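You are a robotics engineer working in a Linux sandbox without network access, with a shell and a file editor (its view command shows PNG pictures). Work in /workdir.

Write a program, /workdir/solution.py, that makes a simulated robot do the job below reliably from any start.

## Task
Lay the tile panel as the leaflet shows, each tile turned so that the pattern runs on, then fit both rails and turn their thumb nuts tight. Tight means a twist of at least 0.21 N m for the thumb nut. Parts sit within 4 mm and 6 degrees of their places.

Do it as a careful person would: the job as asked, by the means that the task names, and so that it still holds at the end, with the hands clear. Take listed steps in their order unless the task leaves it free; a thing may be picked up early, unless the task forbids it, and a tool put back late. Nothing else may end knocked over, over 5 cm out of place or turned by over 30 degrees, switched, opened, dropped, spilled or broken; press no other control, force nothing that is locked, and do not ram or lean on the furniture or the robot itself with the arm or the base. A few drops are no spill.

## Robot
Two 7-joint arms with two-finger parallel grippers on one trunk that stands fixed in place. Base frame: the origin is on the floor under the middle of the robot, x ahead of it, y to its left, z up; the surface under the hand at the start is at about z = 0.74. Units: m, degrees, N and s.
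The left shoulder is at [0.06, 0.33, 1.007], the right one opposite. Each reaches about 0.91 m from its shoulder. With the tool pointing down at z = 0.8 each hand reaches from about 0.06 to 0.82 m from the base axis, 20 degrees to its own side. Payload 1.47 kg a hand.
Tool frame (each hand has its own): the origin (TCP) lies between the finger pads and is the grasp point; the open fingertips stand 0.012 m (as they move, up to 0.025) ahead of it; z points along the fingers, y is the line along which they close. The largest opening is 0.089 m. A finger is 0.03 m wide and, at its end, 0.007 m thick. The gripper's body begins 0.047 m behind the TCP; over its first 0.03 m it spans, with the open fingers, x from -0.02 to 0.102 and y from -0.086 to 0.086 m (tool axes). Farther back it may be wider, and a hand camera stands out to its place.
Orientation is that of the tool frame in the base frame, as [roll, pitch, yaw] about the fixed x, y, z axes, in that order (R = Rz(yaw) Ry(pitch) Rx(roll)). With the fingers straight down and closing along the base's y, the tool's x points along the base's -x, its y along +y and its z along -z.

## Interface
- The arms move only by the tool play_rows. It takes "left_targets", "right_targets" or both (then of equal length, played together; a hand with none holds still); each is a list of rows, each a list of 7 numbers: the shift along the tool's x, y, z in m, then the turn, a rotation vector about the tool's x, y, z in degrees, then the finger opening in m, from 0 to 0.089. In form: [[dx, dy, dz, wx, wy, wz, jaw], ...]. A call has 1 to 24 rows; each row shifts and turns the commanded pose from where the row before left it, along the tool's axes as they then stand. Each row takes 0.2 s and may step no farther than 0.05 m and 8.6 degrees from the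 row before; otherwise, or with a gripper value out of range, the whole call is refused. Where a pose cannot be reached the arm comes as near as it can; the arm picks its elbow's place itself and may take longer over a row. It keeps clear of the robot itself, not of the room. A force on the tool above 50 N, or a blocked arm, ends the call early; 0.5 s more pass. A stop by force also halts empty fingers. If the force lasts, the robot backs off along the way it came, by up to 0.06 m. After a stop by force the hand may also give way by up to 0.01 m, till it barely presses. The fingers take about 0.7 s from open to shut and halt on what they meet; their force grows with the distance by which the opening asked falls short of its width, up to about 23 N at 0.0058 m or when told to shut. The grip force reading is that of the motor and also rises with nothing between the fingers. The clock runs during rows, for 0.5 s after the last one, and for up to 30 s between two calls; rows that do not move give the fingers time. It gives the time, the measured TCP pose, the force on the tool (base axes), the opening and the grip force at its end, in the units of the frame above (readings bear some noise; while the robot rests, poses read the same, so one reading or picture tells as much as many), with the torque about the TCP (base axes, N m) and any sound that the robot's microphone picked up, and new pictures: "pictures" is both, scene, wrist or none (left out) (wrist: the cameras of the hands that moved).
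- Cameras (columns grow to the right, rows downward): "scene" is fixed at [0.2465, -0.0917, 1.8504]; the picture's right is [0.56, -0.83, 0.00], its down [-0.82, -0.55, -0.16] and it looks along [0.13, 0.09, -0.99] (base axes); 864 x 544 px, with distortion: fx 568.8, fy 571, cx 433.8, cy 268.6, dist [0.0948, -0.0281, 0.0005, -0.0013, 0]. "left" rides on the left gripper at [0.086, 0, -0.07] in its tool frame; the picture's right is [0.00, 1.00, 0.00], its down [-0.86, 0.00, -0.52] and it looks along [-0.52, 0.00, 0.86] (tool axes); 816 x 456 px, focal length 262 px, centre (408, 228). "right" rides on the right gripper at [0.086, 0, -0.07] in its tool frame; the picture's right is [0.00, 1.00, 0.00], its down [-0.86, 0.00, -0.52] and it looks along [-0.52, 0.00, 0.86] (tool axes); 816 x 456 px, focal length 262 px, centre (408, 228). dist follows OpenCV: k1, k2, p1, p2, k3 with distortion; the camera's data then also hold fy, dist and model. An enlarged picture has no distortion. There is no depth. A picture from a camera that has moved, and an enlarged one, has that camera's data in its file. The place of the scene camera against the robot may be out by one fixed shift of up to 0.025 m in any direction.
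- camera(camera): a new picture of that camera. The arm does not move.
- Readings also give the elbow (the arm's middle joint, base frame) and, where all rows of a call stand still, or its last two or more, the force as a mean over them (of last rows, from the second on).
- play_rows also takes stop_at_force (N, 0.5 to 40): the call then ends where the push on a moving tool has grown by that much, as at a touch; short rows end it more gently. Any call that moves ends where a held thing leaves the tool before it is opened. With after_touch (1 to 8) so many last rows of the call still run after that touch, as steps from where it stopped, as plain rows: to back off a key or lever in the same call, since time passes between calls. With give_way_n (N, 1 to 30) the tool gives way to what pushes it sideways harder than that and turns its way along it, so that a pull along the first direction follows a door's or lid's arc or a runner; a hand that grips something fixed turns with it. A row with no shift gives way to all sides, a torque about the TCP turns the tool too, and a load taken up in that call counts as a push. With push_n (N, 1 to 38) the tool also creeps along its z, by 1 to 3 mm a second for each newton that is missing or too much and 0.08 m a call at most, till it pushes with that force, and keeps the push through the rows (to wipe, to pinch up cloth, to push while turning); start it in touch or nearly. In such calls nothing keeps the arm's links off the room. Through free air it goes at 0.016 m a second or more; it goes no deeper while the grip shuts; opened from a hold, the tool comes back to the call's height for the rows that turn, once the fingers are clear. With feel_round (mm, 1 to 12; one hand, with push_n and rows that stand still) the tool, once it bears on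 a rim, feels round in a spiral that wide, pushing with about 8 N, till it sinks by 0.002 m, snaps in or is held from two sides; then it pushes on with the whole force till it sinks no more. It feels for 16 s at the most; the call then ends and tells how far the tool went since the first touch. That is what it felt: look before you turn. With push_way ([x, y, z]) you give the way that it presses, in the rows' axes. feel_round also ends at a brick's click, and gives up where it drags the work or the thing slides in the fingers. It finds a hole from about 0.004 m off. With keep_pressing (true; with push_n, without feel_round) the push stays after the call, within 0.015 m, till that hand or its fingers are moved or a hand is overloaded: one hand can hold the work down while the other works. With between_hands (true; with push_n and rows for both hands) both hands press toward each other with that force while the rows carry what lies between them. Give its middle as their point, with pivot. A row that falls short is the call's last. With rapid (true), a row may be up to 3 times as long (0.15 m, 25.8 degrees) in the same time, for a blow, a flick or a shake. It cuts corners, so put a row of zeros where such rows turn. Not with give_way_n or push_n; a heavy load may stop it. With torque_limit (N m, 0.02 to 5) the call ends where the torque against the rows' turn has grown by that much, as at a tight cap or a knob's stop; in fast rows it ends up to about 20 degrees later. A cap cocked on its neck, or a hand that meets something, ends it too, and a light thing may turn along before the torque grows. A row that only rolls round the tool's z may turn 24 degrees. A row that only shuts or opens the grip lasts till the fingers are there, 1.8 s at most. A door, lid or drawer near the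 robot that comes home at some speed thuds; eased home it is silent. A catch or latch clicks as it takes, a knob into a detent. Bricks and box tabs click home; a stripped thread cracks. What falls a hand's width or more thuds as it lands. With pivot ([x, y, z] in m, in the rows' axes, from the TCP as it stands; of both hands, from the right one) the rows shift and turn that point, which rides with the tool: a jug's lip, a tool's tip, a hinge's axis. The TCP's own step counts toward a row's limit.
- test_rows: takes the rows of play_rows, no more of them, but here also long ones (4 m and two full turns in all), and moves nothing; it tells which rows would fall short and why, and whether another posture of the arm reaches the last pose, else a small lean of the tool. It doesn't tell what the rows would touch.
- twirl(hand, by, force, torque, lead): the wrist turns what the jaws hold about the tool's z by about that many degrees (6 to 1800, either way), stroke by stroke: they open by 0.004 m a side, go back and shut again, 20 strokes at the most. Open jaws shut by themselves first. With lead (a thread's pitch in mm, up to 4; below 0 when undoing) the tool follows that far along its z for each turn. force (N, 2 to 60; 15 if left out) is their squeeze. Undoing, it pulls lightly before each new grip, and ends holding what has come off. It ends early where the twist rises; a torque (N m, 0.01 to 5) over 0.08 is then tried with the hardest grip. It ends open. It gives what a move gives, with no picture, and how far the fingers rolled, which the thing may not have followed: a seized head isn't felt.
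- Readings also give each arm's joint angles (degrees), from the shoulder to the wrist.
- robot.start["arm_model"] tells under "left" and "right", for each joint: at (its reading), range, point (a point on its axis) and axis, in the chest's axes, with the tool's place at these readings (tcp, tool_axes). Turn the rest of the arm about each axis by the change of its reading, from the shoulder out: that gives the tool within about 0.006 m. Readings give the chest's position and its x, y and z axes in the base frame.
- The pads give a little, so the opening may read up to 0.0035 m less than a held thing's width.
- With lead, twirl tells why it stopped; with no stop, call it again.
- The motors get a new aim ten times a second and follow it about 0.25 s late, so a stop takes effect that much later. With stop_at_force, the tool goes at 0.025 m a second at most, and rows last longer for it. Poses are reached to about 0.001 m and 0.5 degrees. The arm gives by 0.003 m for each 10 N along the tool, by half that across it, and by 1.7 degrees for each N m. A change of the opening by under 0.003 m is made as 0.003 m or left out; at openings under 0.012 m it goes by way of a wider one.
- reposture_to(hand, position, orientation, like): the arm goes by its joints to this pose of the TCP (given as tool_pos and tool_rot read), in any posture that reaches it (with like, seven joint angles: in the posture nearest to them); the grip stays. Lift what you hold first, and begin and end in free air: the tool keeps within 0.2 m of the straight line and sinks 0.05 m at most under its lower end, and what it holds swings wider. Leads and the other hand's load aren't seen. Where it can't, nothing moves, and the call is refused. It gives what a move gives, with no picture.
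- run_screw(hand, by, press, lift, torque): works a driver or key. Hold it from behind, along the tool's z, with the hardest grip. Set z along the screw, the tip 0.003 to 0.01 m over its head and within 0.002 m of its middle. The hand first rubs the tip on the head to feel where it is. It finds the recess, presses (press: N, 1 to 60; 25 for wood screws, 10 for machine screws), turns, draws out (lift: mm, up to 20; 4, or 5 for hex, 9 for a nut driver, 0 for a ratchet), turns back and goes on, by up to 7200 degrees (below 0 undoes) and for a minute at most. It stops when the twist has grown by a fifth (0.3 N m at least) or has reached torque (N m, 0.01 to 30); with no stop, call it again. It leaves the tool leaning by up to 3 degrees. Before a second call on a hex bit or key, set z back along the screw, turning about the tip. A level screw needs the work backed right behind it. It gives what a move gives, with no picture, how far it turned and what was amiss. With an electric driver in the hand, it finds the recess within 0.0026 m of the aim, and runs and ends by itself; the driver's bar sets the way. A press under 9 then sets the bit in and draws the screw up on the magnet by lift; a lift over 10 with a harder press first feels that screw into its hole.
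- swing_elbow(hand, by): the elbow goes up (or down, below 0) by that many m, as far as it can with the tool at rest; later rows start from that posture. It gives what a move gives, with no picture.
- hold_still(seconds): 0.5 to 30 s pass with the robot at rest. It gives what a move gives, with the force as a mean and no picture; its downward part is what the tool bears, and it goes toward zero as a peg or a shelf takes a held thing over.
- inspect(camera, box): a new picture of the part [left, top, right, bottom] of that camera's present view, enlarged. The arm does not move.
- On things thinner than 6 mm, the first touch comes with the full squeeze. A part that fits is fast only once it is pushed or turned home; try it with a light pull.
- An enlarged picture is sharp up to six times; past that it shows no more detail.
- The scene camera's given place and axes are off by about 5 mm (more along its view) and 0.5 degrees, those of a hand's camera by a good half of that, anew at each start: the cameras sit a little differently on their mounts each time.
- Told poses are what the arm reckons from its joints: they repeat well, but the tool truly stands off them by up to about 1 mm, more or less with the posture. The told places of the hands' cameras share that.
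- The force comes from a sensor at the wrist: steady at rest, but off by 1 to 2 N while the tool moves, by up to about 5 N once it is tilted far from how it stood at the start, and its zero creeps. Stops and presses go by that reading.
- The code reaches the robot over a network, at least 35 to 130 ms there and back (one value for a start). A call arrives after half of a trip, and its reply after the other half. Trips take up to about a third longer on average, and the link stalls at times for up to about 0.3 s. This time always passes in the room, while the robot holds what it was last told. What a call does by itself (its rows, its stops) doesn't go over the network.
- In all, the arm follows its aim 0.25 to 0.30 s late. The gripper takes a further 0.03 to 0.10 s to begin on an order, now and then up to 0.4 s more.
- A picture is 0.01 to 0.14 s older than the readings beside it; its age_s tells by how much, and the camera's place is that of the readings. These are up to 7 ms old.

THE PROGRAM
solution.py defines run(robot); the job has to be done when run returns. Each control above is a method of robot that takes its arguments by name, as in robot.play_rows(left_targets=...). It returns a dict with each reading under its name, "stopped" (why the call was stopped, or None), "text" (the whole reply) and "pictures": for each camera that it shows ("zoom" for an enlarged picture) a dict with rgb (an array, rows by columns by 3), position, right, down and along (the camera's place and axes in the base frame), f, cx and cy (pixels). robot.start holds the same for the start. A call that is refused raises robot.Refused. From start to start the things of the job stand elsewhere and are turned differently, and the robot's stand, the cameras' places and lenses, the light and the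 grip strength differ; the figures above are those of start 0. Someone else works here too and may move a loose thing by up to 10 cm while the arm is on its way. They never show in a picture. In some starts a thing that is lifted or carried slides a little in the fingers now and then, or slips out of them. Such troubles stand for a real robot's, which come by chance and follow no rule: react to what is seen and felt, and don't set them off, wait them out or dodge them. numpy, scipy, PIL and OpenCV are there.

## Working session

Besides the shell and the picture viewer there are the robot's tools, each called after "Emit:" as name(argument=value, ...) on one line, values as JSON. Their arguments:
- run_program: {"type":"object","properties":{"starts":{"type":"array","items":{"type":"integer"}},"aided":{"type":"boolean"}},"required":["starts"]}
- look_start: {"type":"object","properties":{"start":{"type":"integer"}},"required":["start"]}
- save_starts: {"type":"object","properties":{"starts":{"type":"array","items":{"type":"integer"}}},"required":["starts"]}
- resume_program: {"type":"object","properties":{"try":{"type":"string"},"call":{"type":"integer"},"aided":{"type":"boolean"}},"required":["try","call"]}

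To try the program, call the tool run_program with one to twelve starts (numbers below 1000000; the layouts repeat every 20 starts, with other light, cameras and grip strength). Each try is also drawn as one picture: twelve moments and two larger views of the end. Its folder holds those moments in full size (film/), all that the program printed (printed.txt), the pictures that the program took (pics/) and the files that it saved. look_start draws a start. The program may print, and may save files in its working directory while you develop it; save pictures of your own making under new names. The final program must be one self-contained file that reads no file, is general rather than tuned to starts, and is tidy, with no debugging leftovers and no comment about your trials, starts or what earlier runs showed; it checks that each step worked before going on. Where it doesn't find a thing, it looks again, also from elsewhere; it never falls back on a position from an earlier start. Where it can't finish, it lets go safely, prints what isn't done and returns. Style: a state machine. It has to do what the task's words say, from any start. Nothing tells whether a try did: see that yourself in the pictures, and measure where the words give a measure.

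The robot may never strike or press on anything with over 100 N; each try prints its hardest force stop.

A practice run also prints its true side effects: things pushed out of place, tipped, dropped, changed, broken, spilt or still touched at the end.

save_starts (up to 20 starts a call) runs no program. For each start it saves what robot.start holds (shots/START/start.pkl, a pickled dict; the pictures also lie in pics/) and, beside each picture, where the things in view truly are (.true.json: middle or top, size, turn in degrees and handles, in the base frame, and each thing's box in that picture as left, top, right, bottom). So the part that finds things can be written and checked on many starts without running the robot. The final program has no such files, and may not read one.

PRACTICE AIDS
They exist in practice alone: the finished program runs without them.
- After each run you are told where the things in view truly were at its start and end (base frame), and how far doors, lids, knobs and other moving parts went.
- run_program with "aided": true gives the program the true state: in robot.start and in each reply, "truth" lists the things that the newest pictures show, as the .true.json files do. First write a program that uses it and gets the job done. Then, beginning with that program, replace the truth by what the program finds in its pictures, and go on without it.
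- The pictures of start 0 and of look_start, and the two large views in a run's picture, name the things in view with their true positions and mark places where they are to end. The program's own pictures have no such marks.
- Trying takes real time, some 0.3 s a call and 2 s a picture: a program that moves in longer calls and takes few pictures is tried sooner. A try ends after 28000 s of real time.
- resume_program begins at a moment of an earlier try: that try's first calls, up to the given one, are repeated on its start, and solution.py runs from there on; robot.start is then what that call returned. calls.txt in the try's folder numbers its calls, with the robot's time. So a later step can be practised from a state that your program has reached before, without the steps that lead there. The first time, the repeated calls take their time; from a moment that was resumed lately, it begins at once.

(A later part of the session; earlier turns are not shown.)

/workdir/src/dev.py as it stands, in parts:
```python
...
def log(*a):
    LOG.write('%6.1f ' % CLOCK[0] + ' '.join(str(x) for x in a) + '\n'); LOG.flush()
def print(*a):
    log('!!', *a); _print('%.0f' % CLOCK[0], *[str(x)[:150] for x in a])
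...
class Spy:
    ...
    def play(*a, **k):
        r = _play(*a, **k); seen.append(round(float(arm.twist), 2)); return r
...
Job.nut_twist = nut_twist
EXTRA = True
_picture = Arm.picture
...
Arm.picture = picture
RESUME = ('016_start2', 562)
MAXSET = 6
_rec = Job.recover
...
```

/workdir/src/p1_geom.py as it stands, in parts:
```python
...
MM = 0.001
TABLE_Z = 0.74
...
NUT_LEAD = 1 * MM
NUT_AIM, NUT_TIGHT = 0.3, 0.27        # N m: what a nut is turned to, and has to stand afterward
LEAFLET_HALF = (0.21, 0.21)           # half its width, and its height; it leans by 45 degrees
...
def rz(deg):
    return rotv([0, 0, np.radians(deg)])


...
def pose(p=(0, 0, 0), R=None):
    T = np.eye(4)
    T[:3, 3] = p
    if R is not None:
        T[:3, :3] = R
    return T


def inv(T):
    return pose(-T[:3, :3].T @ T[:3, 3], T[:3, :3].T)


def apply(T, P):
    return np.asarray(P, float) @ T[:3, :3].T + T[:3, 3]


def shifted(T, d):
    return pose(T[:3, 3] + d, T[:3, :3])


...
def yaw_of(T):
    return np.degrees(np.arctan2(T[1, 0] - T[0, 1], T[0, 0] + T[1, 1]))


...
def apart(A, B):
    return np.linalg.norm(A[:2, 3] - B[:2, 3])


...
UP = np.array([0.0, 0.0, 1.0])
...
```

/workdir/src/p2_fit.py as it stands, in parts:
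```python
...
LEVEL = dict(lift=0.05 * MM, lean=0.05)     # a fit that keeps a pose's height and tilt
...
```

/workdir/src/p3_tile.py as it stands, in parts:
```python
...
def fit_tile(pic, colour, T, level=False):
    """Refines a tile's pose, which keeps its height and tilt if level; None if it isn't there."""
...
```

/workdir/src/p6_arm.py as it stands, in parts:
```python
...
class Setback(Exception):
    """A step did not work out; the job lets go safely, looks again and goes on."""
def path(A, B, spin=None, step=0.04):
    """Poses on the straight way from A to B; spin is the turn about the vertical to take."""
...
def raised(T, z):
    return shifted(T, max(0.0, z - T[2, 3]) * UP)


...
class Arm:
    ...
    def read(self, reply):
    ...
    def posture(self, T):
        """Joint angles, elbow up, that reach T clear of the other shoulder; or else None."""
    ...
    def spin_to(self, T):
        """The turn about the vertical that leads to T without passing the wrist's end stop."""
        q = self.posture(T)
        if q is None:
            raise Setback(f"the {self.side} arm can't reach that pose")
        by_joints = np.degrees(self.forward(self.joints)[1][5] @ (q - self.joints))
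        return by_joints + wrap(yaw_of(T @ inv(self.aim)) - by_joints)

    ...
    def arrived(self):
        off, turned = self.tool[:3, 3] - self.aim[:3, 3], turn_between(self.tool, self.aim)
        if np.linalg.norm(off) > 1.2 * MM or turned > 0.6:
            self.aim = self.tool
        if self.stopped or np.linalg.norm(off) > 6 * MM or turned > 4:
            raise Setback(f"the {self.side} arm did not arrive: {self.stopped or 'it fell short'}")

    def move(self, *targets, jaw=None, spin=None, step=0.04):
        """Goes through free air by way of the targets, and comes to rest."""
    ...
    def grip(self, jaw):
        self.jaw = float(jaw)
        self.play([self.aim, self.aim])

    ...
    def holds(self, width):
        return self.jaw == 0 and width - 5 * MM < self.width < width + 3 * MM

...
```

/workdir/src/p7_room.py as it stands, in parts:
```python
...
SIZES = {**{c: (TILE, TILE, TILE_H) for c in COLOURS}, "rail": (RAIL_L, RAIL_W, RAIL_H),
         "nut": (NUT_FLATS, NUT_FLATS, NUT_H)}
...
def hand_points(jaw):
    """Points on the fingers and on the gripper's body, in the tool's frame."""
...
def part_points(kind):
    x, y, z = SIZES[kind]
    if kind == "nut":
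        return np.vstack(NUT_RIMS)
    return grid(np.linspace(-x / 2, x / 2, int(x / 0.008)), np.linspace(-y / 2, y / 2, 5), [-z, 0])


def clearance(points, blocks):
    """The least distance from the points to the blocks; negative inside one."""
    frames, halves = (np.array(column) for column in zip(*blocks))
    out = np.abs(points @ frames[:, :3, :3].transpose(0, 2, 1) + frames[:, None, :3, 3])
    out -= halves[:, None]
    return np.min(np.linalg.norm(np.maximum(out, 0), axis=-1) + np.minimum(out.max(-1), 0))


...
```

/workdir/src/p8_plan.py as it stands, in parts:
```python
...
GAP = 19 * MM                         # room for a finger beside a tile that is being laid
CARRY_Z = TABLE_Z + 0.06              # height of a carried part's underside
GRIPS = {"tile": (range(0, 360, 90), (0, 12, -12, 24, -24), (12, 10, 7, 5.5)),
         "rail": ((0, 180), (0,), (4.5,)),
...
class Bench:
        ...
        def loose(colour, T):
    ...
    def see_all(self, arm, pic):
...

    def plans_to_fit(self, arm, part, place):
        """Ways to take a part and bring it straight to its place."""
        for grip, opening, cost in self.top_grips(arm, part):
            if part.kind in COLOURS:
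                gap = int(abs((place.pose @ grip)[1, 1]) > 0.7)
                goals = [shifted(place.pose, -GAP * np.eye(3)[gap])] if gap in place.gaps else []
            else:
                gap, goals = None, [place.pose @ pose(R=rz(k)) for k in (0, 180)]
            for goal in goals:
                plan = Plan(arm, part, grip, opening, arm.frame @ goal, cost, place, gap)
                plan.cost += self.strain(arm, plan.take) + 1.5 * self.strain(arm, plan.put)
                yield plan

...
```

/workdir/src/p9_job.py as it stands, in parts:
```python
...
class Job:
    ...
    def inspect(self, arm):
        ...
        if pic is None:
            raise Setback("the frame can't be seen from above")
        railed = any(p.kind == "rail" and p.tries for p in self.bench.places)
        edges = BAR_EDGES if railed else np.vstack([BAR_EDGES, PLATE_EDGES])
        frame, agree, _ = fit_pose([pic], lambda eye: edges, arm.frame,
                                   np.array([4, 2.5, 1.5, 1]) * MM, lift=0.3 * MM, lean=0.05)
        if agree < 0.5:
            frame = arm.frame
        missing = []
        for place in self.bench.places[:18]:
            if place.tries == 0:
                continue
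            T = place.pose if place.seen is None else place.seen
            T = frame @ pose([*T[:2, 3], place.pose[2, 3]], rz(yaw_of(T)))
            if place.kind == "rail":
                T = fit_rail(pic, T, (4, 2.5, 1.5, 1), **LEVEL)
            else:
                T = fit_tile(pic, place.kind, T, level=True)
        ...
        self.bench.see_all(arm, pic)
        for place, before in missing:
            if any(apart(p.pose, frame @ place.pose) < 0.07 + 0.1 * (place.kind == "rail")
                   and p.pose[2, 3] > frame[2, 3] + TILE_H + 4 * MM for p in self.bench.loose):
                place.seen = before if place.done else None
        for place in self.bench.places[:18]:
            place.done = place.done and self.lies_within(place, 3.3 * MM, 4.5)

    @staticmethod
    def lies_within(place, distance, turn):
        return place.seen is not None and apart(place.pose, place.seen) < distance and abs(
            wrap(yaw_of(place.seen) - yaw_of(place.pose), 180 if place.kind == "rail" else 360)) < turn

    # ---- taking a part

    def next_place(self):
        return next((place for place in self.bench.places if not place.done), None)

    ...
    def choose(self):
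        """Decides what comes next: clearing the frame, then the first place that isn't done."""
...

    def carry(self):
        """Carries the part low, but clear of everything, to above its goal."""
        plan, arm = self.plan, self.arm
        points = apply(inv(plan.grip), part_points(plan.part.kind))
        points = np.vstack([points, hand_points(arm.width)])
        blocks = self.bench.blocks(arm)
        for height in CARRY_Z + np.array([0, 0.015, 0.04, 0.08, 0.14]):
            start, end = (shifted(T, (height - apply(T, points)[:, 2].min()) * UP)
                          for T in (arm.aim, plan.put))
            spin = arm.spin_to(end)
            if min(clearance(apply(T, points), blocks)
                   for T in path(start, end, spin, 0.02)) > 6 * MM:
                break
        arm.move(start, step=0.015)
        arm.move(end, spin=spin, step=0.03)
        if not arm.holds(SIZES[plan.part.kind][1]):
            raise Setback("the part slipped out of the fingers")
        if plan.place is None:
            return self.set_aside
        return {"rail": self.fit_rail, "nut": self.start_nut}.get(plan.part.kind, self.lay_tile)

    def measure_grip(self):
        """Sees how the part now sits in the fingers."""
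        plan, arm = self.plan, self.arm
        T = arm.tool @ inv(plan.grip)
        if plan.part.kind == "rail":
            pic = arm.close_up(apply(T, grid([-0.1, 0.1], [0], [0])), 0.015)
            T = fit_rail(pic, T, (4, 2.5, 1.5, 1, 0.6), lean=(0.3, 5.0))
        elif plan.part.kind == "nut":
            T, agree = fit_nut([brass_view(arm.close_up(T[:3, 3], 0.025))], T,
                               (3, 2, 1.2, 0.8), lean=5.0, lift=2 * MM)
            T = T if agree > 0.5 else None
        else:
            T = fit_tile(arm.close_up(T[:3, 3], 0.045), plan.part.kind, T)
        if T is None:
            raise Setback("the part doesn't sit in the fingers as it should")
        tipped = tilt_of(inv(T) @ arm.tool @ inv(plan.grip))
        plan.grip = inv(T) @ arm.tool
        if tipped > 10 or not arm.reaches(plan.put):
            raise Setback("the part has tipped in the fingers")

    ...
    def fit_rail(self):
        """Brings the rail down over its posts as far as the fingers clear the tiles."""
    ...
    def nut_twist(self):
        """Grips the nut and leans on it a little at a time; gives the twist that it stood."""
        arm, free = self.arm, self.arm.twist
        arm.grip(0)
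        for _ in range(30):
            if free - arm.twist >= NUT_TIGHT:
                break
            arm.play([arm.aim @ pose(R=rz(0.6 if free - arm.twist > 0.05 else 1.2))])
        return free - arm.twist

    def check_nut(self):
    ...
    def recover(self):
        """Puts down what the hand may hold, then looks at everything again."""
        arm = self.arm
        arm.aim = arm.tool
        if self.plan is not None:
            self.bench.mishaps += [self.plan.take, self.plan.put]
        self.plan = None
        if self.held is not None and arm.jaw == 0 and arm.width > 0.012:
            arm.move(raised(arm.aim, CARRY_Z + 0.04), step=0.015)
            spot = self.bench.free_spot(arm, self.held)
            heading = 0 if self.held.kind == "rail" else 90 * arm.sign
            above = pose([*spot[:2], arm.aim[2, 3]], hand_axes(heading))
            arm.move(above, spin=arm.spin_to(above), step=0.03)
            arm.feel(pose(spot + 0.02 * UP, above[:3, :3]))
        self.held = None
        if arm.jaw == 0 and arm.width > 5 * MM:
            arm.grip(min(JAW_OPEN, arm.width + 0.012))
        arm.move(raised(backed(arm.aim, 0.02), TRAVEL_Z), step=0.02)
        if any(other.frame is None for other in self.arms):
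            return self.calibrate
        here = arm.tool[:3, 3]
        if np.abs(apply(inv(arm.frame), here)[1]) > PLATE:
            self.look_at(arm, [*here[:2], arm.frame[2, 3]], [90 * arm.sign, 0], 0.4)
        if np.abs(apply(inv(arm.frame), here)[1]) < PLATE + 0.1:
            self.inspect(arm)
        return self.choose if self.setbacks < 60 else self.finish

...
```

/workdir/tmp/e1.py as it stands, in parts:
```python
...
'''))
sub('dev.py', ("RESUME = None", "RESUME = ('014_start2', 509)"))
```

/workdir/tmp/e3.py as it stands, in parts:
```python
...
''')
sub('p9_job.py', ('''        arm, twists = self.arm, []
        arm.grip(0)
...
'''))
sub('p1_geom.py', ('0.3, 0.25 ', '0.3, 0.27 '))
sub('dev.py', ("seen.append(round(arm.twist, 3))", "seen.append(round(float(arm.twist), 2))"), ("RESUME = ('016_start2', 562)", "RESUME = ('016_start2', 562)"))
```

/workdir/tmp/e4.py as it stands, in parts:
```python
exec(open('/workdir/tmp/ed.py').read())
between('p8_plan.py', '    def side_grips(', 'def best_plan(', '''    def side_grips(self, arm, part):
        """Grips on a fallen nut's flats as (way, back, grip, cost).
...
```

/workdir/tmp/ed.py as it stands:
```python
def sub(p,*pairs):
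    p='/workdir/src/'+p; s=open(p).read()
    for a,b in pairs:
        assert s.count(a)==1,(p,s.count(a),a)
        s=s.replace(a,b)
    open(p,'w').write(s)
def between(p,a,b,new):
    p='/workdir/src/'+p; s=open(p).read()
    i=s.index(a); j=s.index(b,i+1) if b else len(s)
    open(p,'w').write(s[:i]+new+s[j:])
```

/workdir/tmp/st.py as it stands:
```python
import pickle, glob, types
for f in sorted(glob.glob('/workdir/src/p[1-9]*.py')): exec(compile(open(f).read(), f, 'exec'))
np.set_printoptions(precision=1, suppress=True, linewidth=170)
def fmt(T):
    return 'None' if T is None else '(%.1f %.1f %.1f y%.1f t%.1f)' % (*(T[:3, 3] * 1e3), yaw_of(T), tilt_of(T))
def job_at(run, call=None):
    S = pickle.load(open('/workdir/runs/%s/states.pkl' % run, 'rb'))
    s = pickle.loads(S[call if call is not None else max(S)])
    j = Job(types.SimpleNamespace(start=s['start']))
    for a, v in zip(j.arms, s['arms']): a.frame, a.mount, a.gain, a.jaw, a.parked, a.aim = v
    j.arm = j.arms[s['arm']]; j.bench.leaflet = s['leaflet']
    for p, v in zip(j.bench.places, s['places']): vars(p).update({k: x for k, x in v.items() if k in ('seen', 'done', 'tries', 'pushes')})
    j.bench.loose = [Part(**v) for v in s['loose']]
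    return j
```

```bash
cd /workdir && cat > tmp/e5.py <<'EOF'
exec(open('/workdir/tmp/ed.py').read())
between('p9_job.py', '    def carry(self):', '    def measure_grip(', '''    def carry(self):
        """Carries the part to above its goal, no higher than it has to go."""
        plan, arm = self.plan, self.arm
        lift, *way = self.bench.low_way(arm, plan)
        arm.move(lift, step=0.012)
        arm.play(way + way[-1:])
        arm.arrived()
        if not arm.holds(SIZES[plan.part.kind][1]):
            raise Setback("the part slipped out of the fingers")
        if plan.place is None:
            return self.set_aside
        return {"rail": self.fit_rail, "nut": self.start_nut}.get(plan.part.kind, self.lay_tile)

''')
between('p9_job.py', '        missing = []\n', '    @staticmethod', '''        hidden, fastening = [], self.bench.places[17].done
        for place in [] if fastening else self.bench.places[:18]:
            if place.tries == 0:
                continue
            T = place.pose if place.seen is None else place.seen
            T = frame @ pose([*T[:2, 3], place.pose[2, 3]], rz(yaw_of(T)))
            if place.kind == "rail":
                T = fit_rail(pic, T, (4, 2.5, 1.5, 1), **LEVEL)
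            else:
                T = fit_tile(pic, place.kind, T, level=True)
            before, place.seen = place.seen, None if T is None else inv(frame) @ T
            if not self.lies_within(place, 0.024, 10):
                place.seen = None
                hidden += [(place, before)] * place.done
        self.bench.see_all(arm, pic)
        for place, before in hidden:
            if not any(p.kind == place.kind and apart(p.pose, frame @ before) < 0.04
                       and p.pose[2, 3] < frame[2, 3] + before[2, 3] + 6 * MM
                       for p in self.bench.loose):
                place.seen = before
        for place in self.bench.places[:18]:
            place.done = place.done and self.lies_within(place, 3.3 * MM, 4.5)

''')
sub('p9_job.py', ('''        arm, free = self.arm, self.arm.twist
        arm.grip(0)
        for _ in range(30):
            if free - arm.twist >= NUT_TIGHT:
                break
            arm.play([arm.aim @ pose(R=rz(0.6 if free - arm.twist > 0.05 else 1.2))])
        return free - arm.twist
''', '''        arm, free = self.arm, self.arm.twist
        arm.grip(0)
        twists = [free - arm.twist]
        while len(twists) < 30 and twists[-1] < NUT_AIM:
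            arm.play([arm.aim @ pose(R=rz(0.6 if twists[-1] > 0.05 else 1.2))])
            twists.append(free - arm.twist)
        return max(twists)
'''), ('raised(arm.aim, CARRY_Z + 0.04)', 'raised(arm.aim, TABLE_Z + 0.1)'))
sub('p1_geom.py', ('0.3, 0.27 ', '0.3, 0.26 '))
sub('p8_plan.py', ('''CARRY_Z = TABLE_Z + 0.06              # height of a carried part's underside
''', ''), ('''    def plans_to_fit(''', '''    def low_way(self, arm, plan):
        """Tool poses from over a held part's bed to over its goal, just clear of everything."""
        points = apply(inv(plan.grip), part_points(plan.part.kind))
        points, blocks = np.vstack([points, hand_points(arm.width)]), self.blocks(arm)
        least = TABLE_Z + (0.022 if plan.part.kind == "nut" else 0.044)
        way, heights = [arm.aim] + path(arm.aim, plan.put, arm.spin_to(plan.put), 0.024), []
        for T in way:
            T = shifted(T, (least - apply(T, points)[:, 2].min()) * UP)
            while clearance(apply(T, points), blocks) < 9 * MM and T[2, 3] < TABLE_Z + 0.3:
                T = shifted(T, 3 * MM * UP)
            heights.append(T[2, 3])
        rows = np.arange(len(way))
        fall = 0.012 * np.maximum(np.abs(rows[:, None] - rows) - 1, 0)
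        return [pose([*T[:2, 3], z], T[:3, :3]) for T, z in zip(way, (heights - fall).max(1))]

    def plans_to_fit('''))
sub('dev.py', ("RESUME = ('016_start2', 562)", "RESUME = None"), ("EXTRA = True", "EXTRA = False"), ("MAXSET = 6", "MAXSET = 12"))
EOF
python tmp/e5.py && ./build.sh && cat > tmp/t9.py <<'EOF'
exec(open('/workdir/tmp/st.py').read())
import time
for run,k in (('014_start2',285),('014_start2',509),('014_start2',644),('014_start2',690)):
    j = job_at(run, k); j.choose(); 
    if j.plan is None or j.next_place().seen is not None:
        j.next_place().done=True; j.choose()
    pl=j.plan; a=pl.arm; a.aim=pl.take; a.joints=a.posture(pl.take); a.width=SIZES[pl.part.kind][1]; j.bench.loose.remove(pl.part)
    t=time.time(); w=j.bench.low_way(a,pl); print(pl.part.kind, time.time()-t, [int(((T@inv(pl.grip))[2,3]-SIZES[pl.part.kind][2])*1e3) for T in w])
EOF
python tmp/t9.py; nproc
```

```text
1909 solution.py
blue 0.03960132598876953 [784, 784, 784, 784, 784, 784, 784, 784, 784, 784, 784, 784, 784, 784, 784, 784, 784, 784, 784, 784, 784, 784, 784]
rail 0.056707143783569336 [784, 784, 784, 784, 784, 784, 784, 784, 787, 787, 796, 796, 796]
rail 0.1128685474395752 [784, 784, 784, 784, 790, 790, 790, 790, 790, 790, 790, 790, 790, 790, 790, 796, 796, 796]
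nut 0.22669124603271484 [762, 762, 762, 762, 762, 762, 762, 762, 762, 762, 774, 783, 789, 789, 789, 789, 789, 789, 789, 789, 789, 795, 795]
2
```

Emit:
run_program(starts=[0,3,24,25,26,27,21,22])

```text
start 0: the program ran to its end; ended at 1427 s after 736 calls; force stops 0; side effects: none; picture: runs/019_start0/film.png
truly, at the start (base frame, m): little red tile middle [0.491, 0.3, 0.76], turned -70.0 degrees; little blue tile middle [0.618, 0.442, 0.755], turned -122.0 degrees; little blue tile middle [0.414, 0.176, 0.76], turned 161.0 degrees; little red tile middle [0.407, -0.204, 0.76], turned 1.0 degrees; little blue tile middle [0.406, -0.283, 0.76], turned -92.0 degrees; little orange tile middle [0.406, -0.371, 0.76], turned -91.0 degrees; little orange tile middle [0.488, 0.195, 0.76], turned -92.0 degrees; little blue tile middle [0.488, -0.283, 0.76], turned 88.0 degrees; little blue tile middle [0.57, 0.195, 0.76], turned -3.0 degrees; little orange tile middle [0.506, -0.382, 0.76], turned -179.0 degrees; little orange tile middle [0.562, -0.207, 0.76], turned 126.0 degrees; little blue tile middle [0.498, 0.444, 0.755], turned 114.0 degrees; little red tile middle [0.385, 0.296, 0.76], turned 11.0 degrees; little blue tile middle [0.569, 0.273, 0.76], turned -8.0 degrees; little blue tile middle [0.488, -0.195, 0.76], turned -90.0 degrees; little red tile middle [0.438, -0.442, 0.754], turned -93.0 degrees
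truly, at the end (base frame, m): little red tile middle [0.454, 0.077, 0.772], turned 0.0 degrees; little blue tile middle [0.454, -0.024, 0.772], turned 90.0 degrees; little blue tile middle [0.555, 0.076, 0.772], turned 0.0 degrees; little red tile middle [0.453, -0.075, 0.772], turned 90.0 degrees; little blue tile middle [0.604, -0.024, 0.772], turned -90.0 degrees; little orange tile middle [0.554, 0.026, 0.772], turned -90.0 degrees; little orange tile middle [0.504, 0.026, 0.772], turned 0.0 degrees; little blue tile middle [0.554, -0.075, 0.772], turned 180.0 degrees; little blue tile middle [0.454, 0.026, 0.772], turned 90.0 degrees; little orange tile middle [0.554, -0.025, 0.772], turned 180.0 degrees; little orange tile middle [0.504, -0.024, 0.772], turned 90.0 degrees; little blue tile middle [0.605, 0.026, 0.772], turned -90.0 degrees; little red tile middle [0.605, 0.076, 0.772], turned -90.0 degrees; little blue tile middle [0.504, 0.076, 0.772], turned 0.0 degrees; little blue tile middle [0.504, -0.074, 0.772], turned 180.0 degrees; little red tile middle [0.604, -0.075, 0.772], turned 180.0 degrees
266 Setback in lay_tile: the tile came down on something
389 Setback in carry: the right arm did not arrive: stopped in row 16 (right hand): the held thing left the tool; the commanded pose is now the measured o
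874 Setback in carry: the right arm did not arrive: stopped in row 6 (right hand): the held thing left the tool; the commanded pose is now the measured on
1427 The panel is laid and fastened.

start 3: the program ran to its end; ended at 998 s after 648 calls; force stops 0; side effects: pn nut is still touched; picture: runs/019_start3/film.png
truly, at the start (base frame, m): little red tile middle [0.401, 0.391, 0.76], turned -109.0 degrees; little blue tile middle [0.401, 0.475, 0.76], turned -163.0 degrees; little blue tile middle [0.323, 0.278, 0.76], turned -168.0 degrees; little red tile middle [0.308, -0.107, 0.76], turned 13.0 degrees; little blue tile middle [0.272, -0.222, 0.76], turned 177.0 degrees; little orange tile middle [0.299, -0.334, 0.756], turned 15.0 degrees; little orange tile middle [0.448, 0.296, 0.76], turned -132.0 degrees; little blue tile middle [0.388, -0.183, 0.76], turned 88.0 degrees; little blue tile middle [0.539, 0.292, 0.76], turned 171.0 degrees; little orange tile middle [0.395, -0.328, 0.758], turned -159.0 degrees; little orange tile middle [0.47, -0.095, 0.76], turned 178.0 degrees; little blue tile middle [0.513, 0.558, 0.748], turned 150.0 degrees; little red tile middle [0.306, 0.383, 0.76], turned 179.0 degrees; little blue tile middle [0.341, 0.554, 0.754], turned -33.0 degrees; little blue tile middle [0.388, -0.095, 0.76], turned -90.0 degrees; little red tile middle [0.621, -0.21, 0.754], turned 76.0 degrees
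truly, at the end (base frame, m): little red tile middle [0.504, 0.025, 0.772], turned 180.0 degrees; little blue tile middle [0.454, 0.176, 0.772], turned 0.0 degrees; little blue tile middle [0.505, 0.126, 0.772], turned -90.0 degrees; little blue tile middle [0.454, 0.025, 0.772], turned 180.0 degrees; little orange tile middle [0.453, 0.075, 0.772], turned 179.0 degrees; little orange tile middle [0.454, 0.125, 0.772], turned -90.0 degrees; little blue tile middle [0.404, 0.025, 0.772], turned 180.0 degrees; little blue tile middle [0.404, 0.177, 0.772], turned 0.0 degrees; little orange tile middle [0.403, 0.075, 0.772], turned 90.0 degrees; little orange tile middle [0.404, 0.126, 0.772], turned 0.0 degrees; little blue tile middle [0.353, 0.126, 0.772], turned 90.0 degrees; little red tile middle [0.504, 0.177, 0.772], turned -90.0 degrees; little blue tile middle [0.504, 0.076, 0.772], turned -90.0 degrees; little blue tile middle [0.352, 0.076, 0.772], turned 90.0 degrees; little red tile middle [0.354, 0.024, 0.772], turned 90.0 degrees; frame rail middle [0.429, -0.012, 0.769], turned 0.0 degrees
941 Setback in approach: the left arm did not arrive: it fell short
977 Setback in carry: the left arm did not arrive: it fell short
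979 Setback in recover: the left arm did not arrive: it fell short
982 Setback in recover: the left arm did not arrive: it fell short
983 Setback in recover: the left arm did not arrive: it fell short
985 Setback in recover: the left arm did not arrive: it fell short
987 Setback in recover: the left arm did not arrive: it fell short
989 Setback in recover: the left arm did not arrive: it fell short
991 Setback in recover: the left arm did not arrive: it fell short
992 Setback in recover: the left arm did not arrive: it fell short
994 Setback in recover: the left arm did not arrive: it fell short
996 Setback in recover: the left arm did not arrive: it fell short
998 Setback in recover: the left arm did not arrive: it fell short
998 Not done: the right nut; the near nut

start 24: the program ran to its end; ended at 1458 s after 753 calls; force stops 0; side effects: none; picture: runs/019_start24/film.png
truly, at the start (base frame, m): little red tile middle [0.343, 0.492, 0.755], turned -59.0 degrees; little blue tile middle [0.45, 0.359, 0.76], turned 5.0 degrees; little blue tile middle [0.37, 0.215, 0.76], turned -5.0 degrees; little red tile middle [0.341, -0.13, 0.76], turned 35.0 degrees; little blue tile middle [0.321, -0.228, 0.76], turned -65.0 degrees; little orange tile middle [0.309, -0.335, 0.759], turned 78.0 degrees; little orange tile middle [0.683, 0.307, 0.748], turned 79.0 degrees; little blue tile middle [0.467, -0.241, 0.76], turned 156.0 degrees; little blue tile middle [0.444, 0.257, 0.76], turned -83.0 degrees; little orange tile middle [0.551, -0.264, 0.76], turned -100.0 degrees; little orange tile middle [0.508, -0.138, 0.76], turned 9.0 degrees; little blue tile middle [0.512, 0.485, 0.756], turned -101.0 degrees; little red tile middle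 [0.329, 0.328, 0.76], turned -156.0 degrees; little blue tile middle [0.545, 0.359, 0.76], turned 68.0 degrees; little blue tile middle [0.438, -0.145, 0.76], turned -90.0 degrees; little red tile middle [0.438, -0.321, 0.76], turned -93.0 degrees
truly, at the end (base frame, m): little red tile middle [0.402, 0.127, 0.772], turned 0.0 degrees; little blue tile middle [0.453, 0.127, 0.772], turned 0.0 degrees; little blue tile middle [0.554, 0.077, 0.772], turned -90.0 degrees; little red tile middle [0.553, -0.023, 0.772], turned 180.0 degrees; little blue tile middle [0.553, 0.027, 0.772], turned -90.0 degrees; little orange tile middle [0.453, 0.026, 0.772], turned 90.0 degrees; little orange tile middle [0.453, 0.077, 0.772], turned 0.0 degrees; little blue tile middle [0.502, -0.024, 0.772], turned 180.0 degrees; little blue tile middle [0.503, 0.127, 0.772], turned 0.0 degrees; little orange tile middle [0.503, 0.027, 0.772], turned 180.0 degrees; little orange tile middle [0.503, 0.077, 0.772], turned -90.0 degrees; little blue tile middle [0.403, 0.026, 0.772], turned 90.0 degrees; little red tile middle [0.553, 0.127, 0.772], turned -90.0 degrees; little blue tile middle [0.402, 0.076, 0.772], turned 90.0 degrees; little blue tile middle [0.452, -0.024, 0.772], turned 180.0 degrees; little red tile middle [0.402, -0.024, 0.772], turned 90.0 degrees
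251 Setback in carry: the right arm did not arrive: stopped in row 4 (right hand): the held thing left the tool; the commanded pose is now the measured on
326 Setback in carry: the left arm did not arrive: stopped in row 6 (left hand): the held thing left the tool; the commanded pose is now the measured one
346 Setback in grasp: a finger came down on something
647 Setback in carry: the right arm did not arrive: stopped in row 5 (right hand): the held thing left the tool; the commanded pose is now the measured on
1458 The panel is laid and fastened.

start 25: the program ran to its end; ended at 1309 s after 659 calls; force stops 0; side effects: none; picture: runs/019_start25/film.png
truly, at the start (base frame, m): little red tile middle [0.516, 0.502, 0.748], turned -73.0 degrees; little blue tile middle [0.379, 0.383, 0.76], turned -148.0 degrees; little blue tile middle [0.406, 0.245, 0.76], turned -3.0 degrees; little red tile middle [0.417, -0.166, 0.76], turned -80.0 degrees; little blue tile middle [0.391, -0.24, 0.76], turned 17.0 degrees; little orange tile middle [0.399, -0.35, 0.76], turned -20.0 degrees; little orange tile middle [0.488, 0.245, 0.76], turned -92.0 degrees; little blue tile middle [0.488, -0.233, 0.76], turned 88.0 degrees; little blue tile middle [0.563, 0.235, 0.76], turned 23.0 degrees; little orange tile middle [0.718, -0.215, 0.755], turned -50.0 degrees; little orange tile middle [0.572, -0.194, 0.76], turned 143.0 degrees; little blue tile middle [0.509, 0.421, 0.76], turned 176.0 degrees; little red tile middle [0.399, 0.502, 0.748], turned -70.0 degrees; little blue tile middle [0.475, 0.322, 0.76], turned 103.0 degrees; little blue tile middle [0.488, -0.145, 0.76], turned -90.0 degrees; little red tile middle [0.509, -0.39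, 0.755], turned 30.0 degrees
truly, at the end (base frame, m): little red tile middle [0.452, 0.125, 0.772], turned 1.0 degrees; little blue tile middle [0.604, 0.077, 0.772], turned -89.0 degrees; little blue tile middle [0.604, 0.025, 0.772], turned -90.0 degrees; little red tile middle [0.454, -0.026, 0.772], turned 90.0 degrees; little blue tile middle [0.554, -0.025, 0.772], turned -180.0 degrees; little orange tile middle [0.554, 0.026, 0.772], turned -180.0 degrees; little orange tile middle [0.554, 0.076, 0.772], turned -90.0 degrees; little blue tile middle [0.504, -0.025, 0.772], turned -180.0 degrees; little blue tile middle [0.453, 0.075, 0.772], turned 91.0 degrees; little orange tile middle [0.504, 0.025, 0.772], turned 90.0 degrees; little orange tile middle [0.504, 0.076, 0.772], turned 0.0 degrees; little blue tile middle [0.553, 0.126, 0.772], turned 0.0 degrees; little red tile middle [0.604, 0.127, 0.772], turned -90.0 degrees; little blue tile middle [0.503, 0.126, 0.772], turned 0.0 degrees; little blue tile middle [0.453, 0.024, 0.772], turned 90.0 degrees; little red tile middle [0.604, -0.025, 0.772], turned -180.0 degrees
1309 The panel is laid and fastened.

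start 26: the program ran to its end; ended at 1488 s after 719 calls; force stops 0; side effects: none; picture: runs/019_start26/film.png
truly, at the start (base frame, m): little red tile middle [0.335, 0.414, 0.76], turned -43.0 degrees; little blue tile middle [0.409, 0.459, 0.748], turned -2.0 degrees; little blue tile middle [0.34, 0.177, 0.76], turned 87.0 degrees; little red tile middle [0.346, -0.219, 0.76], turned 43.0 degrees; little blue tile middle [0.334, -0.305, 0.76], turned 155.0 degrees; little orange tile middle [0.324, -0.382, 0.76], turned -8.0 degrees; little orange tile middle [0.438, 0.195, 0.76], turned -92.0 degrees; little blue tile middle [0.438, -0.283, 0.76], turned 88.0 degrees; little blue tile middle [0.554, 0.191, 0.76], turned 87.0 degrees; little orange tile middle [0.523, -0.325, 0.76], turned -37.0 degrees; little orange tile middle [0.539, -0.228, 0.76], turned -159.0 degrees; little blue tile middle [0.53, 0.312, 0.76], turned 1.0 degrees; little red tile middle [0.33, 0.327, 0.76], turned -103.0 degrees; little blue tile middle [0.516, 0.451, 0.748], turned -10.0 degrees; little blue tile middle [0.438, -0.195, 0.76], turned -90.0 degrees; little red tile middle [0.439, -0.427, 0.758], turned 71.0 degrees
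truly, at the end (base frame, m): little red tile middle [0.403, 0.076, 0.772], turned 0.0 degrees; little blue tile middle [0.503, 0.076, 0.772], turned 0.0 degrees; little blue tile middle [0.553, -0.025, 0.772], turned -90.0 degrees; little red tile middle [0.553, -0.075, 0.772], turned 180.0 degrees; little blue tile middle [0.554, 0.025, 0.772], turned -90.0 degrees; little orange tile middle [0.503, 0.026, 0.772], turned -90.0 degrees; little orange tile middle [0.503, -0.025, 0.772], turned 180.0 degrees; little blue tile middle [0.503, -0.075, 0.772], turned 180.0 degrees; little blue tile middle [0.403, -0.024, 0.772], turned 90.0 degrees; little orange tile middle [0.453, 0.026, 0.772], turned 0.0 degrees; little orange tile middle [0.453, -0.025, 0.772], turned 90.0 degrees; little blue tile middle [0.453, 0.077, 0.772], turned 0.0 degrees; little red tile middle [0.554, 0.076, 0.772], turned -90.0 degrees; little blue tile middle [0.403, 0.026, 0.772], turned 90.0 degrees; little blue tile middle [0.453, -0.076, 0.772], turned 180.0 degrees; little red tile middle [0.402, -0.075, 0.772], turned 90.0 degrees
181 Setback in carry: the right arm did not arrive: stopped in row 4 (right hand): the held thing left the tool; the commanded pose is now the measured on
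884 Setback in lay_tile: the part doesn't sit in the fingers as it should
1488 The panel is laid and fastened.

start 27: the program ran to its end; ended at 1112 s after 692 calls; force stops 0; side effects: none; picture: runs/019_start27/film.png
truly, at the start (base frame, m): little red tile middle [0.46, 0.222, 0.76], turned 157.0 degrees; little blue tile middle [0.388, 0.233, 0.76], turned -178.0 degrees; little blue tile middle [0.252, 0.135, 0.757], turned -75.0 degrees; little red tile middle [0.256, -0.231, 0.758], turned -93.0 degrees; little blue tile middle [0.306, -0.333, 0.76], turned -92.0 degrees; little orange tile middle [0.335, -0.404, 0.76], turned 159.0 degrees; little orange tile middle [0.388, 0.145, 0.76], turned -92.0 degrees; little blue tile middle [0.388, -0.333, 0.76], turned 88.0 degrees; little blue tile middle [0.56, 0.155, 0.76], turned 90.0 degrees; little orange tile middle [0.47, -0.333, 0.76], turned 88.0 degrees; little orange tile middle [0.47, -0.245, 0.76], turned 178.0 degrees; little blue tile middle [0.553, 0.251, 0.76], turned 128.0 degrees; little red tile middle [0.306, 0.233, 0.76], turned 179.0 degrees; little blue tile middle [0.388, 0.321, 0.76], turned 88.0 degrees; little blue tile middle [0.385, -0.218, 0.76], turned 97.0 degrees; little red tile middle [0.42, -0.453, 0.76], turned -75.0 degrees
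truly, at the end (base frame, m): little red tile middle [0.353, 0.026, 0.772], turned 0.0 degrees; little blue tile middle [0.352, -0.024, 0.772], turned 90.0 degrees; little blue tile middle [0.454, 0.027, 0.772], turned 0.0 degrees; little red tile middle [0.352, -0.126, 0.772], turned 90.0 degrees; little blue tile middle [0.504, -0.023, 0.772], turned -90.0 degrees; little orange tile middle [0.454, -0.024, 0.772], turned -90.0 degrees; little orange tile middle [0.404, -0.024, 0.772], turned -1.0 degrees; little blue tile middle [0.504, -0.074, 0.772], turned -90.0 degrees; little blue tile middle [0.352, -0.074, 0.772], turned 90.0 degrees; little orange tile middle [0.403, -0.074, 0.772], turned 90.0 degrees; little orange tile middle [0.454, -0.074, 0.772], turned 180.0 degrees; little blue tile middle [0.403, -0.125, 0.772], turned 180.0 degrees; little red tile middle [0.505, 0.027, 0.772], turned -90.0 degrees; little blue tile middle [0.404, 0.026, 0.772], turned -1.0 degrees; little blue tile middle [0.453, -0.124, 0.772], turned 180.0 degrees; little red tile middle [0.504, -0.126, 0.772], turned 180.0 degrees
773 Setback in approach: it found no way there; nothing moved
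788 Setback in approach: the part is no longer where it was
1112 Not done: the near rail; the right nut; the near nut

start 21: the program ran to its end; ended at 1388 s after 733 calls; force stops 0; side effects: none; picture: runs/019_start21/film.png
truly, at the start (base frame, m): little red tile middle [0.395, 0.439, 0.76], turned 130.0 degrees; little blue tile middle [0.379, 0.551, 0.748], turned -101.0 degrees; little blue tile middle [0.444, 0.309, 0.76], turned -98.0 degrees; little red tile middle [0.406, -0.095, 0.76], turned 1.0 degrees; little blue tile middle [0.384, -0.227, 0.76], turned 96.0 degrees; little orange tile middle [0.407, -0.334, 0.756], turned -75.0 degrees; little orange tile middle [0.742, 0.36, 0.748], turned -125.0 degrees; little blue tile middle [0.566, -0.341, 0.755], turned -19.0 degrees; little blue tile middle [0.57, 0.295, 0.76], turned -3.0 degrees; little orange tile middle [0.588, -0.213, 0.76], turned 102.0 degrees; little orange tile middle [0.582, -0.1, 0.76], turned 91.0 degrees; little blue tile middle [0.581, 0.395, 0.76], turned 30.0 degrees; little red tile middle [0.351, 0.338, 0.756], turned 176.0 degrees; little blue tile middle [0.481, 0.438, 0.76], turned 156.0 degrees; little blue tile middle [0.496, -0.107, 0.76], turned 52.0 degrees; little red tile middle [0.498, -0.251, 0.76], turned 90.0 degrees
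truly, at the end (base frame, m): little red tile middle [0.604, 0.177, 0.772], turned -90.0 degrees; little blue tile middle [0.604, 0.076, 0.772], turned -90.0 degrees; little blue tile middle [0.604, 0.126, 0.772], turned -89.0 degrees; little red tile middle [0.604, 0.025, 0.772], turned -180.0 degrees; little blue tile middle [0.554, 0.025, 0.772], turned -180.0 degrees; little orange tile middle [0.554, 0.127, 0.772], turned -90.0 degrees; little orange tile middle [0.504, 0.076, 0.772], turned 90.0 degrees; little blue tile middle [0.454, 0.075, 0.772], turned 90.0 degrees; little blue tile middle [0.504, 0.176, 0.772], turned 0.0 degrees; little orange tile middle [0.554, 0.077, 0.772], turned -180.0 degrees; little orange tile middle [0.504, 0.126, 0.772], turned 0.0 degrees; little blue tile middle [0.504, 0.025, 0.772], turned -180.0 degrees; little red tile middle [0.454, 0.025, 0.772], turned 90.0 degrees; little blue tile middle [0.554, 0.177, 0.772], turned 0.0 degrees; little blue tile middle [0.454, 0.126, 0.772], turned 90.0 degrees; little red tile middle [0.453, 0.176, 0.772], turned 0.0 degrees
203 Setback in carry: the left arm did not arrive: stopped in row 5 (left hand): the held thing left the tool; the commanded pose is now the measured one
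342 Setback in approach: the part is no longer where it was
521 Setback in carry: the right arm did not arrive: stopped in row 13 (right hand): the held thing left the tool; the commanded pose is now the measured o
1388 The panel is laid and fastened.

start 22: the program ran to its end; ended at 1103 s after 713 calls; force stops 0; side effects: none; picture: runs/019_start22/film.png
truly, at the start (base frame, m): little red tile middle [0.361, 0.384, 0.756], turned -31.0 degrees; little blue tile middle [0.488, 0.233, 0.76], turned -178.0 degrees; little blue tile middle [0.37, 0.13, 0.76], turned -144.0 degrees; little red tile middle [0.376, -0.24, 0.76], turned -98.0 degrees; little blue tile middle [0.419, -0.341, 0.76], turned 11.0 degrees; little orange tile middle [0.406, -0.421, 0.76], turned -91.0 degrees; little orange tile middle [0.488, 0.145, 0.76], turned -92.0 degrees; little blue tile middle [0.488, -0.333, 0.76], turned 88.0 degrees; little blue tile middle [0.566, 0.126, 0.76], turned -145.0 degrees; little orange tile middle [0.57, -0.333, 0.76], turned 88.0 degrees; little orange tile middle [0.57, -0.245, 0.76], turned 178.0 degrees; little blue tile middle [0.574, 0.305, 0.76], turned 10.0 degrees; little red tile middle [0.367, 0.284, 0.76], turned 142.0 degrees; little blue tile middle [0.488, 0.397, 0.748], turned -176.0 degrees; little blue tile middle [0.488, -0.245, 0.76], turned -90.0 degrees; little red tile middle [0.558, -0.44, 0.76], turned -51.0 degrees
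truly, at the end (base frame, m): little red tile middle [0.604, 0.027, 0.772], turned -90.0 degrees; little blue tile middle [0.504, -0.125, 0.772], turned 180.0 degrees; little blue tile middle [0.554, 0.027, 0.772], turned 0.0 degrees; little red tile middle [0.604, -0.123, 0.772], turned -180.0 degrees; little blue tile middle [0.604, -0.073, 0.772], turned -90.0 degrees; little orange tile middle [0.554, -0.023, 0.772], turned -90.0 degrees; little orange tile middle [0.504, -0.024, 0.772], turned 0.0 degrees; little blue tile middle [0.604, -0.023, 0.772], turned -90.0 degrees; little blue tile middle [0.454, -0.075, 0.772], turned 90.0 degrees; little orange tile middle [0.504, -0.074, 0.772], turned 90.0 degrees; little orange tile middle [0.554, -0.074, 0.772], turned -180.0 degrees; little blue tile middle [0.454, -0.024, 0.772], turned 90.0 degrees; little red tile middle [0.453, 0.027, 0.772], turned 0.0 degrees; little blue tile middle [0.503, 0.026, 0.772], turned 0.0 degrees; little blue tile middle [0.554, -0.125, 0.772], turned 180.0 degrees; little red tile middle [0.453, -0.125, 0.772], turned 90.0 degrees
884 Setback in press_rail: the rail does not lie flat on its posts
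933 Setback in examine_nut: no nut is where one seemed to be
1103 Not done: the near rail; the right nut; the near nut
```

```bash
cd /workdir; cat > sm.sh <<'EOF'
#!/bin/sh
# summary of a batch
for d in /workdir/runs/$1*; do echo "== $(basename $d) $(tail -1 $d/log.txt)"; grep -E "SOUND|stopped|aside|search|twist |Traceback|Error" $d/log.txt | grep -v -E "!!|it sank|rose to the torque|stand" | cut -c1-${2:-150} | head -${3:-14}; done
EOF
chmod +x sm.sh; ./sm.sh 019
```

```text
== 019_start0 1427.4 real 1300 cpu 72
 389.0    #243 stopped: stopped in row 16 (right hand): the held thing left the tool; the commanded pose is now the measured one
 395.2 plan right orange (491.6 -108.0 779.7 y-0.4 t0.0) -> aside (408.4 -359.6 767.7 y0.0 t0.0) grip (0.0 0.0 11.1 y0.0 t0.0) open 66 cost 8.4 gap No
 408.1 #255 set_aside right
 874.3    #559 stopped: stopped in row 6 (right hand): the held thing left the tool; the commanded pose is now the measured one
1180.4 #664 nut_twist left
1183.2    twist 0.3302181610662278 [-0.0, -0.32, -0.37]
1185.8 plan right nut (575.4 -444.6 752.6 y-89.5 t90.6) -> aside (491.3 -279.7 772.1 y0.0 t15.6) grip (-15.9 0.0 4.3 y-0.0 t70.6) open 39 cost 20.7 ga
1209.0 #680 set_aside right
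1406.8 #717 nut_twist right
1418.4    twist 0.3599607194651569 [0.06, -0.06, -0.05, -0.02, -0.02, 0.03, 0.03, 0.03, -0.1, -0.2, -0.2, -0.23, -0.29, -0.38]
== 019_start21 1387.8 real 1245 cpu 70
 203.3    #136 stopped: stopped in row 5 (left hand): the held thing left the tool; the commanded pose is now the measured one
 520.8    #337 stopped: stopped in row 13 (right hand): the held thing left the tool; the commanded pose is now the measured one
1128.2 #643 nut_twist left
1139.7    twist 0.4099723735406085 [0.03, 0.01, 0.04, 0.07, 0.08, 0.09, 0.09, -0.1, -0.17, -0.2, -0.29, -0.12, -0.26, -0.41]
1142.0 plan right nut (491.1 -338.8 756.9 y-92.8 t54.8) -> aside (488.4 -178.9 771.2 y3.8 t4.8) grip (-9.1 0.6 10.4 y-3.8 t29.8) open 39 cost 12.9 gap
1162.8 #670 set_aside right
1171.7 #678 search right
1178.4 #683 search left
1369.7 #717 nut_twist right
1378.7    twist 0.300161040251355 [0.1, -0.0, 0.05, 0.02, 0.08, 0.1, 0.1, -0.07, -0.12, -0.22, -0.29]
== 019_start22 1103.2 real 979 cpu 70
 888.5 #579 search left
 892.4 #582 search left
 900.1 #587 search right
 907.5 #592 search left
 916.1 #597 search right
 922.5 plan left nut (414.0 34.2 783.0 y0.0 t0.0) -> aside (488.6 149.9 771.0 y0.0 t0.0) grip (0.0 0.0 16.3 y0.0 t0.0) open 34 cost 24.9 gap None
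 941.7 #616 search left
 948.9 #621 search right
 955.6 #626 search left
 964.2 #631 search right
 969.6 #636 search left
 974.2 #641 search right
 980.8 #646 search left
 987.7 #651 search right
== 019_start24 1458.3 real 1296 cpu 75
 251.0    #163 stopped: stopped in row 4 (right hand): the held thing left the tool; the commanded pose is now the measured one
 325.7    #206 stopped: stopped in row 6 (left hand): the held thing left the tool; the commanded pose is now the measured one
 647.0    #409 stopped: stopped in row 5 (right hand): the held thing left the tool; the commanded pose is now the measured one
 890.8 #563 search left
 894.8 #566 search left
1232.4 #692 nut_twist left
1241.1    twist 0.34987246696304614 [0.1, 0.08, 0.09, 0.1, -0.08, -0.19, -0.2, -0.24, -0.29, -0.36]
1439.8 #736 nut_twist right
1450.1    twist 0.3301464388624411 [0.01, 0.02, 0.04, 0.06, 0.09, 0.08, -0.05, -0.17, -0.22, -0.27, -0.3, -0.34]
== 019_start25 1308.8 real 1203 cpu 56
1065.8 #588 nut_twist left
1068.6    twist 0.32005117197618305 [-0.06, -0.25, -0.32]
1071.2 #593 search left
1077.7 #597 search left
1085.5 #602 search right
1092.9 #607 search left
1289.0 #641 nut_twist right
1299.8    twist 0.32062815679893875 [0.04, -0.03, -0.01, -0.01, 0.04, 0.07, 0.05, -0.1, -0.13, -0.19, -0.23, -0.24, -0.31]
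== 019_start26 1487.7 real 1355 cpu 67
 181.4    #113 stopped: stopped in row 4 (right hand): the held thing left the tool; the commanded pose is now the measured one
1261.8 #657 nut_twist right
1271.7    twist 0.33004689486176897 [0.02, 0.07, 0.11, -0.02, -0.14, -0.19, -0.25, -0.21, -0.3, -0.35]
1467.7 #701 nut_twist left
1479.9    twist 0.32913842365690676 [0.07, 0.03, 0.1, 0.08, -0.01, -0.09, -0.19, -0.18, -0.27, -0.27, -0.3, -0.26, -0.34]
== 019_start27 1112.0 real 1003 cpu 73
 799.9 #506 search right
 901.5 #570 search right
 911.0 #575 search left
 919.6 #580 search right
 927.8 #585 search left
 937.3 #590 search right
 944.4 #595 search left
 950.5 #600 search right
 956.7 #605 search left
 964.2 #610 search right
 969.9 #615 search left
 975.0 #620 search right
 980.6 #625 search left
 986.7 #630 search right
== 019_start3  998.1 real 901 cpu 63
 846.8 #550 search right
 855.3 #555 search left
 863.3 #560 search right
 923.5 plan left nut (239.0 518.6 752.4 y178.6 t90.0) -> aside (388.4 383.6 772.0 y90.0 t20.0) grip (-15.8 0.0 4.6 y180.0 t45.0) open 39 cost 18.9 gap
 934.1 plan left nut (239.6 518.5 750.9 y179.0 t89.1) -> aside (388.4 383.4 772.0 y90.0 t19.1) grip (-19.9 -0.0 3.5 y-180.0 t44.1) open 39 cost 27.5 g
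 958.3 plan left nut (239.1 518.9 752.9 y178.5 t89.5) -> aside (388.4 377.5 771.9 y-90.0 t14.5) grip (-14.7 0.0 6.1 y180.0 t39.5) open 39 cost 26.6 ga
```

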